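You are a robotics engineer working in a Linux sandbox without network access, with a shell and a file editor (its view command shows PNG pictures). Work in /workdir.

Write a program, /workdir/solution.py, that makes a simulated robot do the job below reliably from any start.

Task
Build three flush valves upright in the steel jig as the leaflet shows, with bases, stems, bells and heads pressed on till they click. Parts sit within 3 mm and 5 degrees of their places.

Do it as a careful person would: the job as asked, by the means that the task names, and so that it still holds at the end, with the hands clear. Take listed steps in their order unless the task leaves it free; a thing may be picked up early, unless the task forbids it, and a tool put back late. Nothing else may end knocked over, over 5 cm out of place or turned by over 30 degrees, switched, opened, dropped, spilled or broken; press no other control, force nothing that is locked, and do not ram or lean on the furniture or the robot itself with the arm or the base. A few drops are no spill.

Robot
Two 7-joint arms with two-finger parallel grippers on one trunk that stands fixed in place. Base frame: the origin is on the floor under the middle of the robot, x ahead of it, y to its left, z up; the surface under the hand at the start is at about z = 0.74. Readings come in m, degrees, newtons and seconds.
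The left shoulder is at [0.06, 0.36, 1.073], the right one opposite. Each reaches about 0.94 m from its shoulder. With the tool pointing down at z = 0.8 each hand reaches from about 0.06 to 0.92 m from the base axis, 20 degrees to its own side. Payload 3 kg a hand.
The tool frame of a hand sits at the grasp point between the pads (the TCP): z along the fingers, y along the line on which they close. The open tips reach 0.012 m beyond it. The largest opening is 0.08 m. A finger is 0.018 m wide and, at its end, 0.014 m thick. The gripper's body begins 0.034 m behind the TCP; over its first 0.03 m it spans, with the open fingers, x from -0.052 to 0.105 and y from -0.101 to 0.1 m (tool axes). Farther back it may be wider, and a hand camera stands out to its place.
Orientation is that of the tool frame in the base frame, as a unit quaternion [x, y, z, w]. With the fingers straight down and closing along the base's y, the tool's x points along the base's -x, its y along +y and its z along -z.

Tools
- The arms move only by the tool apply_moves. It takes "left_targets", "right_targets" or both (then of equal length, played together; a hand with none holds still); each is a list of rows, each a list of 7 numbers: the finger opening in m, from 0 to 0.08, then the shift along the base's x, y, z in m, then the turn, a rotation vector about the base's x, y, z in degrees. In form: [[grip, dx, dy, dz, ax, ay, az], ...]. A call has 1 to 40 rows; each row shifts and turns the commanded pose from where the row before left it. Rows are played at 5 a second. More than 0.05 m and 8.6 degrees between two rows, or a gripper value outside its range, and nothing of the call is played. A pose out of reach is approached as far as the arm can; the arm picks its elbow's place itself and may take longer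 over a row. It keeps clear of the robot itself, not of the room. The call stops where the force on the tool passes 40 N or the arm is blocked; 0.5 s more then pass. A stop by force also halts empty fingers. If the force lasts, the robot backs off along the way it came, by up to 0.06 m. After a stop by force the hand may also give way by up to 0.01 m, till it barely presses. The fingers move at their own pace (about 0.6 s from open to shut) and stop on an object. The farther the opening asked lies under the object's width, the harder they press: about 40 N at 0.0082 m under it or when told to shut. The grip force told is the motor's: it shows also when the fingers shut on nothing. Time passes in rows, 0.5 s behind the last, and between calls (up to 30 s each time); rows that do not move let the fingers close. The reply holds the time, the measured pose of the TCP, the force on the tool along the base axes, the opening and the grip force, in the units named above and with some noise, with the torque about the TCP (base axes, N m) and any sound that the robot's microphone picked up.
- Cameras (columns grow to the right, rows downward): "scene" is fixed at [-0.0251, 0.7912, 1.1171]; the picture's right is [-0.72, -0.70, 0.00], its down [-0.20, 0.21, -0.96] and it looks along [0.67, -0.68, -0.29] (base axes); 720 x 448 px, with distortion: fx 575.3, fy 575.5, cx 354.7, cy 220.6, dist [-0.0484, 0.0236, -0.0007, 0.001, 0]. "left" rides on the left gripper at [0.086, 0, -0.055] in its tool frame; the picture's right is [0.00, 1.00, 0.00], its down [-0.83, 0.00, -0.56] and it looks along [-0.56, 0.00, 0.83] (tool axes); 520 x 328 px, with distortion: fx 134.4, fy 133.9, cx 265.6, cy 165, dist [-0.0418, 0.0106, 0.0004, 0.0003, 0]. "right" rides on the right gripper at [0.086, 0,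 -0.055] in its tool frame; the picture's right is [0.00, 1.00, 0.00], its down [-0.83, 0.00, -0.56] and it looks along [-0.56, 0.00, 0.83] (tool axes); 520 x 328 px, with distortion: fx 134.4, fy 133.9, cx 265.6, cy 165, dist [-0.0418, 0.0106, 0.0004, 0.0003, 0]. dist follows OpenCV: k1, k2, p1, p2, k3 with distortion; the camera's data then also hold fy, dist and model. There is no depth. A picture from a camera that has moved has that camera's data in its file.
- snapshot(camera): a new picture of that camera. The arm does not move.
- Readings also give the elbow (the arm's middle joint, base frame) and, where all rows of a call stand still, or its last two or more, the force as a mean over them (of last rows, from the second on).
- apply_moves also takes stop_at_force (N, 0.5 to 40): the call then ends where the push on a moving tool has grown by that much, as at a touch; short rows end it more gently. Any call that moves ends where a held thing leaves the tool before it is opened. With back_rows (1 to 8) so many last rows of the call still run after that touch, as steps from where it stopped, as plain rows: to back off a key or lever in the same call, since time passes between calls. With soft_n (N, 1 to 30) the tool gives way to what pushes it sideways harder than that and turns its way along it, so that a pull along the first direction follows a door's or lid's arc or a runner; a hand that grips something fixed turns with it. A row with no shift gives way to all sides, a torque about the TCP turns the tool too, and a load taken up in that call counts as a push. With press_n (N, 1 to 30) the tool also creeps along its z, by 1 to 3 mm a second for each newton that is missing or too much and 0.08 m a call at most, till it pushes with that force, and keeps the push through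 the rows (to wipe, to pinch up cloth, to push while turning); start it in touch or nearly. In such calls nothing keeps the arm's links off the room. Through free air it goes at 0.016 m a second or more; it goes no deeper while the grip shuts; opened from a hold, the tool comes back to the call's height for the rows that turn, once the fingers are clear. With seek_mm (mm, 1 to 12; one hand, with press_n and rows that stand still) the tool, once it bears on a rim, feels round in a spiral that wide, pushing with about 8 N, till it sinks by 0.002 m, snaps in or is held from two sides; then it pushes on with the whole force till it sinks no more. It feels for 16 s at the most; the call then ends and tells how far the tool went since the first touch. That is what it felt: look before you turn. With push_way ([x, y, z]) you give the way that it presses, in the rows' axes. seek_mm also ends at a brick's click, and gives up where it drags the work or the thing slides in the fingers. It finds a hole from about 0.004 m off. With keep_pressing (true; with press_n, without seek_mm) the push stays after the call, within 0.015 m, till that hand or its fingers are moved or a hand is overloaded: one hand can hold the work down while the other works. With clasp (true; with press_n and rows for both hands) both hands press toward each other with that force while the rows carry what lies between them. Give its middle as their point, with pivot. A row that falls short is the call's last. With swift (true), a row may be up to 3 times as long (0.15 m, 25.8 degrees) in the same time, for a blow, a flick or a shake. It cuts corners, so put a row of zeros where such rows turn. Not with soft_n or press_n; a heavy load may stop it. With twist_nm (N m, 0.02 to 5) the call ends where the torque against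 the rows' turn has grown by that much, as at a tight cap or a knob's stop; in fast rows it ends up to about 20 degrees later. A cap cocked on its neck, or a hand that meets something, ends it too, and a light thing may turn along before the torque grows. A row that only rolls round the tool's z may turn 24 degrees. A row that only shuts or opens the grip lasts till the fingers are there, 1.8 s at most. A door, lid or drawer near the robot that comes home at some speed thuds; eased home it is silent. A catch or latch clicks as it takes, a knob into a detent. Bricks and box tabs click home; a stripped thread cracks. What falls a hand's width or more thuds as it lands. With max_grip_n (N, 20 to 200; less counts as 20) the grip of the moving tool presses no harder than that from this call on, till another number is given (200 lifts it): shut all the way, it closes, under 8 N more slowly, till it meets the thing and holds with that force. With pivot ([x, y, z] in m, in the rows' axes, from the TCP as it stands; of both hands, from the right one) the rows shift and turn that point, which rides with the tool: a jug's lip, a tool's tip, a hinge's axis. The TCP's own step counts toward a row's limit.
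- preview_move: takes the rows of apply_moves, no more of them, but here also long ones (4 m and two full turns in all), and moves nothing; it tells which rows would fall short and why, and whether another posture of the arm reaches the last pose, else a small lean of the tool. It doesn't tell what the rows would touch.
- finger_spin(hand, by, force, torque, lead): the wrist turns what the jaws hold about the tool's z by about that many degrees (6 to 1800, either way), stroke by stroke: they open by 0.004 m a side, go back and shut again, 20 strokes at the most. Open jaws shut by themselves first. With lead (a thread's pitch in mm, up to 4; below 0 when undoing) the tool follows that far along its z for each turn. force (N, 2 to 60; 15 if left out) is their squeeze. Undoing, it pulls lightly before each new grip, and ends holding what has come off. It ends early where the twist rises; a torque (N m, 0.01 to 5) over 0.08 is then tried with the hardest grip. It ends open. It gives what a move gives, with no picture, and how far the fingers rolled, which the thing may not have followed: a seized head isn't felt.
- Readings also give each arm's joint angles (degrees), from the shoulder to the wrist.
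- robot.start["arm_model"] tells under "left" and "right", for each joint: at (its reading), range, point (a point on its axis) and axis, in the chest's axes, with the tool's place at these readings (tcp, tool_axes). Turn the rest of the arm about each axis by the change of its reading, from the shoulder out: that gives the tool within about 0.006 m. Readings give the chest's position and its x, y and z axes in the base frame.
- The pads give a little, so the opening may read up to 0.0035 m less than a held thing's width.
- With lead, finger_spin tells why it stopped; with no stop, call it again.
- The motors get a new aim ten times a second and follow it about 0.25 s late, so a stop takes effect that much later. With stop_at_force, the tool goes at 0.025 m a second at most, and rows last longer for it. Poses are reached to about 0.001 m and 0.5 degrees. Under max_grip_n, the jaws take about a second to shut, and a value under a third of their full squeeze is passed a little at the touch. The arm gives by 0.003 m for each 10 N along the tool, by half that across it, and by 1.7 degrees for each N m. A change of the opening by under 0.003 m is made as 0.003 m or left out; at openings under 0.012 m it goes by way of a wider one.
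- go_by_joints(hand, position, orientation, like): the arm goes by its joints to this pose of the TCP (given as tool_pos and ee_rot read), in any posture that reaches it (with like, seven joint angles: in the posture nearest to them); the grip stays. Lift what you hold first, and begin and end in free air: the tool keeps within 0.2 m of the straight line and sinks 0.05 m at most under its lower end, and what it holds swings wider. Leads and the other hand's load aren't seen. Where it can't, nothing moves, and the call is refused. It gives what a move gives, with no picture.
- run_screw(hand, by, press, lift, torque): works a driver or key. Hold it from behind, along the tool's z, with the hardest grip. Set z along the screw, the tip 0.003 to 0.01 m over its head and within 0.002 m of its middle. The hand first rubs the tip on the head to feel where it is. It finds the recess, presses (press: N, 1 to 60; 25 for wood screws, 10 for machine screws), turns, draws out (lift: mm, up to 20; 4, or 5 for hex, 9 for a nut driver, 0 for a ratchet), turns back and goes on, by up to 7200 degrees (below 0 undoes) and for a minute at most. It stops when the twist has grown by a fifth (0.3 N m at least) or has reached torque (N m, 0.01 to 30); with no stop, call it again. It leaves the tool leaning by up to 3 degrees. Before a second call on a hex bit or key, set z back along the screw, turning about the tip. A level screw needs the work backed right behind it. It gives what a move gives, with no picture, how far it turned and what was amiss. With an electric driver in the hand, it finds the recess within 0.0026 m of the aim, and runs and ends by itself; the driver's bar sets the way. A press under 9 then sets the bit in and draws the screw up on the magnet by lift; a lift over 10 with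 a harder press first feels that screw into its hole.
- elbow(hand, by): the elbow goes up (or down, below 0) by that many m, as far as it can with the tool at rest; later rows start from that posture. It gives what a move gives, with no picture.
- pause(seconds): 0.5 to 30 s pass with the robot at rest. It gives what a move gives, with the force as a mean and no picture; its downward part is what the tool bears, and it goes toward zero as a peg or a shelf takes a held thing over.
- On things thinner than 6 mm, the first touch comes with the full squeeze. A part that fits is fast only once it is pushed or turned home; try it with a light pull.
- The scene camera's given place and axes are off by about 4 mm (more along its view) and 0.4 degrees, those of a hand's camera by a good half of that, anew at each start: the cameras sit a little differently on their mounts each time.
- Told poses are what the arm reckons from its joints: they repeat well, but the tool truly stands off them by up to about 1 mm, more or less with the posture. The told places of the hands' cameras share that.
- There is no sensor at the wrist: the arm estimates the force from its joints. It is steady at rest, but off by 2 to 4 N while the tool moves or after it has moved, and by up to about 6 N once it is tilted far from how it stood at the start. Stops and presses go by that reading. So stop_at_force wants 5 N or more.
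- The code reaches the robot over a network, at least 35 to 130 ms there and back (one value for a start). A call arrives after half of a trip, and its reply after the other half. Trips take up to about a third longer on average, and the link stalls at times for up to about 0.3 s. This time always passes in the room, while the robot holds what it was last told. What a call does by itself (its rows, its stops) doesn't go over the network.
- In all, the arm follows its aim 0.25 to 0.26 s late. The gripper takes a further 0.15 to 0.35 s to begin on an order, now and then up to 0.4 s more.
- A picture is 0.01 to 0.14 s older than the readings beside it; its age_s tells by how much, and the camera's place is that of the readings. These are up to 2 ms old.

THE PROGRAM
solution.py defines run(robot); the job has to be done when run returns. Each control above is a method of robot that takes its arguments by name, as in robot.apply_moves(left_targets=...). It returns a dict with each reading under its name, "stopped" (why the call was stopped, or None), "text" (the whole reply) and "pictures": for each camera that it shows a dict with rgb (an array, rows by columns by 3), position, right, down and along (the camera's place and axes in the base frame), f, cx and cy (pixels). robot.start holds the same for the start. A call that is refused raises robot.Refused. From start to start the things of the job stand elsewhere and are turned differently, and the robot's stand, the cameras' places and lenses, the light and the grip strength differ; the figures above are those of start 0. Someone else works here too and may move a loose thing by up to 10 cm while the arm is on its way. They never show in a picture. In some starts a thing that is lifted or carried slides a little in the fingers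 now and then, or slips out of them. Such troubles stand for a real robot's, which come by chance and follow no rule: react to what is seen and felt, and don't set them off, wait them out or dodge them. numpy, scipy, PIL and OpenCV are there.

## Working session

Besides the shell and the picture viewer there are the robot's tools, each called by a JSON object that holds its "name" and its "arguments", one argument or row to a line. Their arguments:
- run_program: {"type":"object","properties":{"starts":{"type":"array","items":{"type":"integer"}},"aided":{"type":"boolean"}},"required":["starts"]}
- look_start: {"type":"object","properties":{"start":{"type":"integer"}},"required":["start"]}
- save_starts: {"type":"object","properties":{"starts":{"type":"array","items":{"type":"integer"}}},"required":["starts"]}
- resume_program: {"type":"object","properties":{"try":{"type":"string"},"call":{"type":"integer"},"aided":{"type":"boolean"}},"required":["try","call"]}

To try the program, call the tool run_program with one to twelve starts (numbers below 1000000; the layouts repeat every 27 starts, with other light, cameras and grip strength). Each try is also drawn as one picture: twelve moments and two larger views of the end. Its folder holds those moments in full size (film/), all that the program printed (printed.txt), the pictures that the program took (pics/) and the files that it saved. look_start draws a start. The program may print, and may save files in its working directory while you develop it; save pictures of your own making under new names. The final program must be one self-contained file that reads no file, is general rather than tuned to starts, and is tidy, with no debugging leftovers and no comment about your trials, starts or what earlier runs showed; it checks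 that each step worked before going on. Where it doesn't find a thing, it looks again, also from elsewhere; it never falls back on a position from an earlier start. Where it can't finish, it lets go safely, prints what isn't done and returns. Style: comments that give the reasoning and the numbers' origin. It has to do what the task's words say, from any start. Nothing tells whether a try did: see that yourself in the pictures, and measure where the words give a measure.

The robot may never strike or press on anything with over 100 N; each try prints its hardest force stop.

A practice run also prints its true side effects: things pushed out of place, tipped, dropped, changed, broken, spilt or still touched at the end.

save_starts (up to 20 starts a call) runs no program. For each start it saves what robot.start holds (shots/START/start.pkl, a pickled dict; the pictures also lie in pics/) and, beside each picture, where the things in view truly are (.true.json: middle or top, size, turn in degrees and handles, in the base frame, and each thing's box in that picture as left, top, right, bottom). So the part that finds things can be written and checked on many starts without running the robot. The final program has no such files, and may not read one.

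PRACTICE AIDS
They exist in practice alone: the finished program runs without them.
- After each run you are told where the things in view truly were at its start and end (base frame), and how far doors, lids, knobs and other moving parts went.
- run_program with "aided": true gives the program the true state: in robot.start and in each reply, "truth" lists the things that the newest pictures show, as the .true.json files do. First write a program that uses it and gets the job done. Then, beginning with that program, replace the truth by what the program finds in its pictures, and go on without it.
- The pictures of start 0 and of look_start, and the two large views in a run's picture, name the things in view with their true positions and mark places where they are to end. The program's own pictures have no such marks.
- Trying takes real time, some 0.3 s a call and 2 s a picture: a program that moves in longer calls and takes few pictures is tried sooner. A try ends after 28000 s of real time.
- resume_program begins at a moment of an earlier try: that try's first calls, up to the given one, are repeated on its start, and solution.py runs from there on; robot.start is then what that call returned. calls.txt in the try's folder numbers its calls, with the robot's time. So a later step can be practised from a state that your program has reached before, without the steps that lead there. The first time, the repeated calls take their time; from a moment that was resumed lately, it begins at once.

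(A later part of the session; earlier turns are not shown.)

{"name": "run_program", "arguments": {
  "starts": [270,271,272,273,274,275]
}}

```text
start 270: the program ran to its end; ended at 1155 s after 807 calls; force stops 0; side effects: none; picture: runs/060_start270/film.png
truly, at the start (base frame, m): outlet washer middle [0.467, 0.427, 0.759], turned -90.0 degrees; disc seal middle [0.569, 0.427, 0.76], turned -90.0 degrees; outlet washer middle [0.467, 0.33, 0.759], turned -90.0 degrees; disc seal middle [0.569, 0.33, 0.76], turned -90.0 degrees; outlet washer middle [0.467, 0.233, 0.759], turned -90.0 degrees; disc seal middle [0.569, 0.233, 0.76], turned -90.0 degrees; outlet base middle [0.675, 0.427, 0.787], turned -90.0 degrees; overflow stem middle [0.689, -0.223, 0.866], turned -90.0 degrees; valve bell middle [0.576, -0.225, 0.805], turned -89.0 degrees; lifting head middle [0.44, -0.128, 0.754], turned 3.0 degrees; outlet base middle [0.675, 0.33, 0.787], turned -65.0 degrees; overflow stem middle [0.715, -0.295, 0.768], turned 34.0 degrees; valve bell middle [0.577, -0.322, 0.805], turned -49.0 degrees; lifting head middle [0.396, -0.267, 0.758], turned 148.0 degrees; outlet base middle [0.675, 0.233, 0.787], turned -40.0 degrees; overflow stem middle [0.888, -0.385, 0.763], turned -92.0 degrees
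truly, at the end (base frame, m): disc seal middle [0.591, 0.118, 0.812], turned -101.0 degrees; outlet washer middle [0.59, 0.119, 0.801], turned -110.0 degrees; disc seal middle [0.589, 0.01, 0.812], turned -120.0 degrees; disc seal middle [0.589, -0.101, 0.812], turned -91.0 degrees; outlet base middle [0.59, 0.01, 0.797], turned -160.0 degrees; overflow stem middle [0.591, 0.119, 0.928], turned -91.0 degrees; valve bell middle [0.59, -0.1, 0.89], turned -81.0 degrees; lifting head middle [0.59, -0.117, 1.034], turned -90.0 degrees; outlet base middle [0.59, -0.1, 0.797], turned -98.0 degrees; overflow stem middle [0.589, -0.101, 0.928], turned -62.0 degrees; valve bell middle [0.59, 0.01, 0.89], turned -160.0 degrees; lifting head middle [0.59, 0.102, 1.034], turned -91.0 degrees; outlet base middle [0.59, 0.119, 0.797], turned -44.0 degrees; overflow stem middle [0.589, 0.01, 0.928], turned -158.0 degrees; valve bell middle [0.59, 0.119, 0.89], turned 128.0 degrees; lifting head middle [0.589, -0.007, 1.034], turned -90.0 degrees
Not this time: the bell slipped out of the fingers.
All three valves are built.

start 271: the program ran to its end; ended at 1216 s after 845 calls; force stops 1, the hardest at 40 N; side effects: none; picture: runs/060_start271/film.png
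truly, at the start (base frame, m): outlet washer middle [0.467, 0.377, 0.759], turned -90.0 degrees; disc seal middle [0.569, 0.377, 0.76], turned -90.0 degrees; outlet washer middle [0.467, 0.28, 0.759], turned -90.0 degrees; disc seal middle [0.569, 0.28, 0.76], turned -90.0 degrees; outlet washer middle [0.467, 0.183, 0.759], turned -90.0 degrees; disc seal middle [0.569, 0.183, 0.76], turned -90.0 degrees; outlet base middle [0.675, 0.377, 0.787], turned -90.0 degrees; overflow stem middle [0.681, -0.263, 0.866], turned -90.0 degrees; valve bell middle [0.4, -0.067, 0.776], turned 123.0 degrees; lifting head middle [0.479, -0.188, 0.754], turned 9.0 degrees; outlet base middle [0.675, 0.28, 0.787], turned -65.0 degrees; overflow stem middle [0.774, -0.365, 0.763], turned 0.0 degrees; valve bell middle [0.569, -0.36, 0.805], turned -50.0 degrees; lifting head middle [0.421, -0.355, 0.76], turned 126.0 degrees; outlet base middle [0.675, 0.183, 0.787], turned -40.0 degrees; overflow stem middle [0.886, -0.472, 0.764], turned -68.0 degrees
truly, at the end (base frame, m): disc seal middle [0.589, -0.04, 0.812], turned -176.0 degrees; disc seal middle [0.588, -0.15, 0.812], turned -69.0 degrees; outlet washer middle [0.59, -0.15, 0.801], turned -131.0 degrees; disc seal middle [0.59, 0.069, 0.812], turned -78.0 degrees; outlet base middle [0.59, -0.039, 0.797], turned -172.0 degrees; overflow stem middle [0.59, 0.069, 0.928], turned -91.0 degrees; valve bell middle [0.59, 0.07, 0.89], turned 17.0 degrees; lifting head middle [0.589, -0.166, 1.034], turned -91.0 degrees; outlet base middle [0.59, -0.15, 0.797], turned -56.0 degrees; overflow stem middle [0.589, -0.04, 0.928], turned -117.0 degrees; valve bell middle [0.59, -0.039, 0.89], turned -12.0 degrees; lifting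 head middle [0.589, -0.056, 1.034], turned -90.0 degrees; outlet base middle [0.59, 0.07, 0.797], turned -59.0 degrees; overflow stem middle [0.589, -0.15, 0.928], turned 117.0 degrees; valve bell middle [0.59, -0.15, 0.89], turned 25.0 degrees; lifting head middle [0.59, 0.053, 1.034], turned -90.0 degrees
Not this time: the seal slipped out of the fingers.
All three valves are built.

start 272: the program ran to its end; ended at 1187 s after 806 calls; force stops 0; side effects: none; picture: runs/060_start272/film.png
truly, at the start (base frame, m): outlet washer middle [0.417, 0.327, 0.759], turned -90.0 degrees; disc seal middle [0.519, 0.327, 0.76], turned -90.0 degrees; outlet washer middle [0.417, 0.23, 0.759], turned -90.0 degrees; disc seal middle [0.519, 0.23, 0.76], turned -90.0 degrees; outlet washer middle [0.417, 0.133, 0.759], turned -90.0 degrees; disc seal middle [0.519, 0.133, 0.76], turned -90.0 degrees; outlet base middle [0.625, 0.327, 0.787], turned -90.0 degrees; overflow stem middle [0.714, -0.358, 0.764], turned 33.0 degrees; valve bell middle [0.519, -0.313, 0.805], turned -90.0 degrees; lifting head middle [0.419, -0.143, 0.754], turned -18.0 degrees; outlet base middle [0.625, 0.23, 0.787], turned -65.0 degrees; overflow stem middle [0.631, -0.41, 0.866], turned -90.0 degrees; valve bell middle [0.519, -0.41, 0.805], turned -50.0 degrees; lifting head middle [0.351, -0.305, 0.758], turned -10.0 degrees; outlet base middle [0.625, 0.133, 0.787], turned -40.0 degrees; overflow stem middle [0.654, -0.548, 0.764], turned -99.0 degrees
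truly, at the end (base frame, m): disc seal middle [0.539, 0.02, 0.812], turned -152.0 degrees; outlet washer middle [0.54, -0.089, 0.801], turned -131.0 degrees; disc seal middle [0.539, -0.088, 0.812], turned -101.0 degrees; outlet washer middle [0.541, -0.2, 0.801], turned -51.0 degrees; disc seal middle [0.541, -0.201, 0.812], turned -123.0 degrees; outlet base middle [0.54, 0.02, 0.797], turned -179.0 degrees; overflow stem middle [0.539, -0.089, 0.928], turned -52.0 degrees; valve bell middle [0.541, -0.2, 0.89], turned -90.0 degrees; lifting head middle [0.54, -0.105, 1.034], turned -89.0 degrees; outlet base middle [0.54, -0.089, 0.797], turned -85.0 degrees; overflow stem middle [0.539, 0.02, 0.928], turned -50.0 degrees; valve bell middle [0.54, -0.089, 0.89], turned 150.0 degrees; lifting head middle [0.539, 0.004, 1.034], turned -91.0 degrees; outlet base middle [0.541, -0.2, 0.797], turned 0.0 degrees; overflow stem middle [0.541, -0.201, 0.928], turned -83.0 degrees; valve bell middle [0.54, 0.02, 0.89], turned 107.0 degrees
All three valves are built.

start 273: the program ran to its end; ended at 1207 s after 867 calls; force stops 1, the hardest at 40 N; side effects: none; picture: runs/060_start273/film.png
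truly, at the start (base frame, m): outlet washer middle [0.467, 0.327, 0.759], turned -90.0 degrees; disc seal middle [0.569, 0.327, 0.76], turned -90.0 degrees; outlet washer middle [0.467, 0.23, 0.759], turned -90.0 degrees; disc seal middle [0.569, 0.23, 0.76], turned -90.0 degrees; outlet washer middle [0.467, 0.133, 0.759], turned -90.0 degrees; disc seal middle [0.569, 0.133, 0.76], turned -90.0 degrees; outlet base middle [0.675, 0.327, 0.787], turned -90.0 degrees; overflow stem middle [0.788, -0.367, 0.764], turned 3.0 degrees; valve bell middle [0.408, -0.142, 0.776], turned 164.0 degrees; lifting head middle [0.429, -0.271, 0.76], turned 160.0 degrees; outlet base middle [0.675, 0.23, 0.787], turned -65.0 degrees; overflow stem middle [0.646, -0.286, 0.768], turned 173.0 degrees; valve bell middle [0.567, -0.411, 0.805], turned -50.0 degrees; lifting head middle [0.386, -0.498, 0.757], turned 125.0 degrees; outlet base middle [0.675, 0.133, 0.787], turned -40.0 degrees; overflow stem middle [0.738, -0.522, 0.768], turned 82.0 degrees
truly, at the end (base frame, m): disc seal middle [0.591, 0.02, 0.812], turned -121.0 degrees; disc seal middle [0.589, -0.199, 0.812], turned -154.0 degrees; disc seal middle [0.591, -0.09, 0.812], turned -68.0 degrees; outlet base middle [0.591, 0.02, 0.797], turned -157.0 degrees; overflow stem middle [0.59, -0.2, 0.928], turned -68.0 degrees; valve bell middle [0.591, 0.02, 0.89], turned 20.0 degrees; lifting head middle [0.591, 0.004, 1.034], turned -90.0 degrees; outlet base middle [0.59, -0.2, 0.797], turned -95.0 degrees; overflow stem middle [0.591, 0.02, 0.928], turned 177.0 degrees; valve bell middle [0.59, -0.09, 0.89], turned 1.0 degrees; lifting head middle [0.59, -0.216, 1.034], turned -92.0 degrees; outlet base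 middle [0.59, -0.09, 0.797], turned -89.0 degrees; overflow stem middle [0.591, -0.09, 0.928], turned -60.0 degrees; valve bell middle [0.59, -0.2, 0.89], turned -3.0 degrees; lifting head middle [0.59, -0.107, 1.034], turned -90.0 degrees
Not this time: the stem lies otherwise than planned for.
Not this time: the bell is not where it was.
All three valves are built.

start 274: the program ran to its end; ended at 1156 s after 829 calls; force stops 1, the hardest at 40 N; side effects: none; picture: runs/060_start274/film.png
truly, at the start (base frame, m): outlet washer middle [0.412, 0.324, 0.759], turned -87.0 degrees; disc seal middle [0.514, 0.329, 0.76], turned -87.0 degrees; outlet washer middle [0.417, 0.227, 0.759], turned -87.0 degrees; disc seal middle [0.519, 0.232, 0.76], turned -87.0 degrees; outlet washer middle [0.423, 0.13, 0.759], turned -87.0 degrees; disc seal middle [0.524, 0.135, 0.76], turned -87.0 degrees; outlet base middle [0.62, 0.335, 0.787], turned -87.0 degrees; overflow stem middle [0.631, -0.313, 0.866], turned -90.0 degrees; valve bell middle [0.362, -0.176, 0.776], turned -159.0 degrees; lifting head middle [0.37, -0.322, 0.76], turned -142.0 degrees; outlet base middle [0.625, 0.238, 0.787], turned -62.0 degrees; overflow stem middle [0.494, -0.47, 0.769], turned -134.0 degrees; valve bell middle [0.519, -0.41, 0.805], turned -50.0 degrees; lifting head middle [0.368, -0.407, 0.76], turned -148.0 degrees; outlet base middle [0.63, 0.141, 0.787], turned -37.0 degrees; overflow stem middle [0.834, -0.545, 0.764], turned -58.0 degrees
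truly, at the end (base frame, m): disc seal middle [0.54, -0.09, 0.812], turned -127.0 degrees; disc seal middle [0.538, -0.2, 0.812], turned -116.0 degrees; outlet washer middle [0.54, -0.199, 0.801], turned -78.0 degrees; disc seal middle [0.539, 0.02, 0.812], turned -108.0 degrees; outlet base middle [0.54, 0.02, 0.797], turned -177.0 degrees; overflow stem middle [0.539, 0.02, 0.928], turned -111.0 degrees; valve bell middle [0.54, 0.02, 0.89], turned 51.0 degrees; lifting head middle [0.54, 0.004, 1.034], turned -90.0 degrees; outlet base middle [0.54, -0.09, 0.797], turned -120.0 degrees; overflow stem middle [0.539, -0.2, 0.928], turned -61.0 degrees; valve bell middle [0.54, -0.199, 0.89], turned -92.0 degrees; lifting head middle [0.539, -0.216, 1.034], turned -90.0 degrees; outlet base middle [0.54, -0.199, 0.797], turned -67.0 degrees; overflow stem middle [0.54, -0.09, 0.928], turned -17.0 degrees; valve bell middle [0.54, -0.09, 0.89], turned -152.0 degrees; lifting head middle [0.54, -0.106, 1.034], turned -89.0 degrees
Not this time: the bell slipped out of the fingers.
All three valves are built.

start 275: the program ran to its end; ended at 1850 s after 1141 calls; force stops 0; side effects: none; picture: runs/060_start275/film.png
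truly, at the start (base frame, m): outlet washer middle [0.567, 0.427, 0.759], turned -90.0 degrees; disc seal middle [0.669, 0.427, 0.76], turned -90.0 degrees; outlet washer middle [0.567, 0.33, 0.759], turned -90.0 degrees; disc seal middle [0.669, 0.33, 0.76], turned -90.0 degrees; outlet washer middle [0.567, 0.233, 0.759], turned -90.0 degrees; disc seal middle [0.669, 0.233, 0.76], turned -90.0 degrees; outlet base middle [0.775, 0.427, 0.787], turned -90.0 degrees; overflow stem middle [0.785, -0.217, 0.866], turned -90.0 degrees; valve bell middle [0.547, -0.053, 0.776], turned 112.0 degrees; lifting head middle [0.699, -0.212, 0.76], turned 61.0 degrees; outlet base middle [0.775, 0.33, 0.787], turned -65.0 degrees; overflow stem middle [0.823, -0.285, 0.765], turned 166.0 degrees; valve bell middle [0.672, -0.314, 0.805], turned -50.0 degrees; lifting head middle [0.562, -0.32, 0.76], turned -90.0 degrees; outlet base middle [0.775, 0.233, 0.787], turned -40.0 degrees; overflow stem middle [0.849, -0.479, 0.763], turned -81.0 degrees
truly, at the end (base frame, m): outlet washer middle [0.69, -0.099, 0.801], turned -140.0 degrees; disc seal middle [0.691, 0.119, 0.812], turned -152.0 degrees; outlet washer middle [0.69, 0.011, 0.801], turned -150.0 degrees; disc seal middle [0.688, -0.099, 0.812], turned -100.0 degrees; disc seal middle [0.689, 0.011, 0.812], turned -90.0 degrees; outlet base middle [0.69, 0.011, 0.797], turned -120.0 degrees; overflow stem middle [0.691, 0.119, 0.928], turned -71.0 degrees; valve bell middle [0.691, 0.12, 0.89], turned 64.0 degrees; lifting head middle [0.69, -0.116, 1.034], turned -89.0 degrees; outlet base middle [0.69, -0.099, 0.797], turned -81.0 degrees; overflow stem middle [0.689, 0.011, 0.928], turned -73.0 degrees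; valve bell middle [0.69, 0.011, 0.89], turned -20.0 degrees; lifting head middle [0.691, 0.103, 1.034], turned -89.0 degrees; outlet base middle [0.691, 0.12, 0.797], turned 0.0 degrees; overflow stem middle [0.689, -0.099, 0.928], turned -43.0 degrees; valve bell middle [0.69, -0.099, 0.89], turned 21.0 degrees
Not this time: the stem did not come between the fingers.
Not this time: the stem did not come between the fingers.
All three valves are built.
```

```bash
cd /workdir && cmp solution.py v/final_059.py && cmp solution.py runs/060_start275/solution.py && cmp solution.py runs/059_start264/solution.py && echo "solution.py is the file that ran"; grep -nE "note\(|open\(|pickle|truth|DEV" solution.py | head; grep -E "^(import|from) " solution.py; python - <<'E'
import cv2,glob,numpy as np
ims=[]
for s in (272,275):
    f=sorted(glob.glob(f'runs/060_start{s}/film/*.png'))[-1]
    im=cv2.resize(cv2.imread(f),(1040,650)); cv2.putText(im,f'{s} end',(5,20),0,.6,(0,255,255),2)
    p=sorted(glob.glob(f'runs/060_start{s}/pics/*.png'),key=lambda x:int(x.split('/')[-1].split('_')[0]))[-1]
    h=cv2.resize(cv2.imread(p),(1040,650),interpolation=cv2.INTER_CUBIC); cv2.putText(h,f'{s} {p.split("/")[-1]}',(5,20),0,.6,(0,255,255),2)
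    ims.append(np.hstack([im,h]))
cv2.imwrite('pics/ends060.png',np.vstack(ims))
E
```

```text
solution.py is the file that ran
import contextlib
import copy
import functools
import itertools
import re
from collections import namedtuple
from types import SimpleNamespace
import cv2
import numpy as np
from scipy import ndimage
from scipy.linalg import block_diag
from scipy.sparse.csgraph import dijkstra
from scipy.spatial import cKDTree
from scipy.spatial.distance import cdist
from scipy.spatial.transform import Rotation
```

View /workdir/pics/ends060.png

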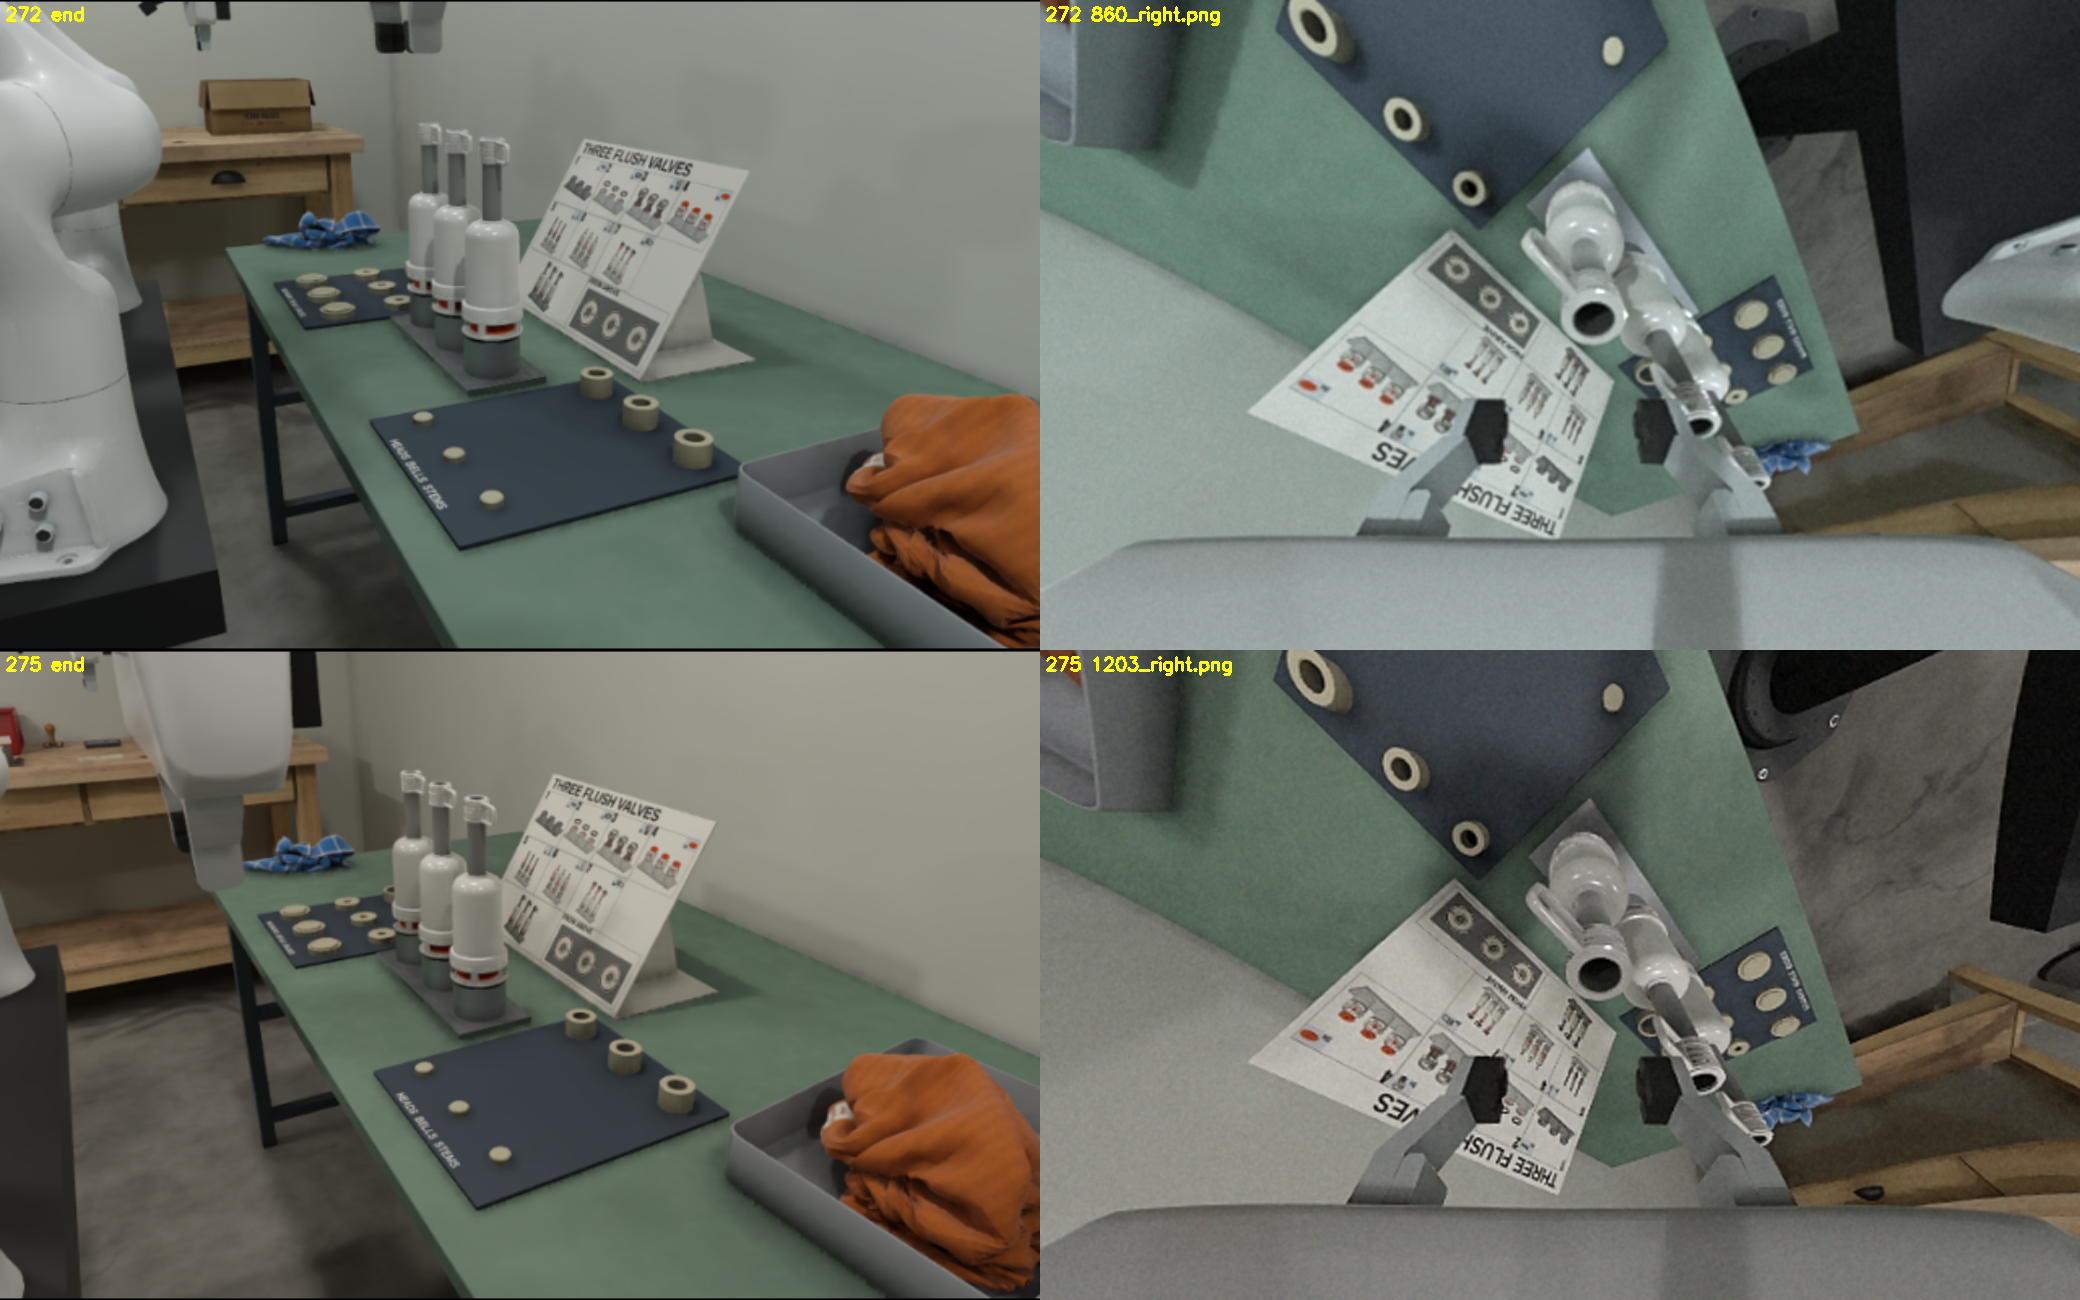

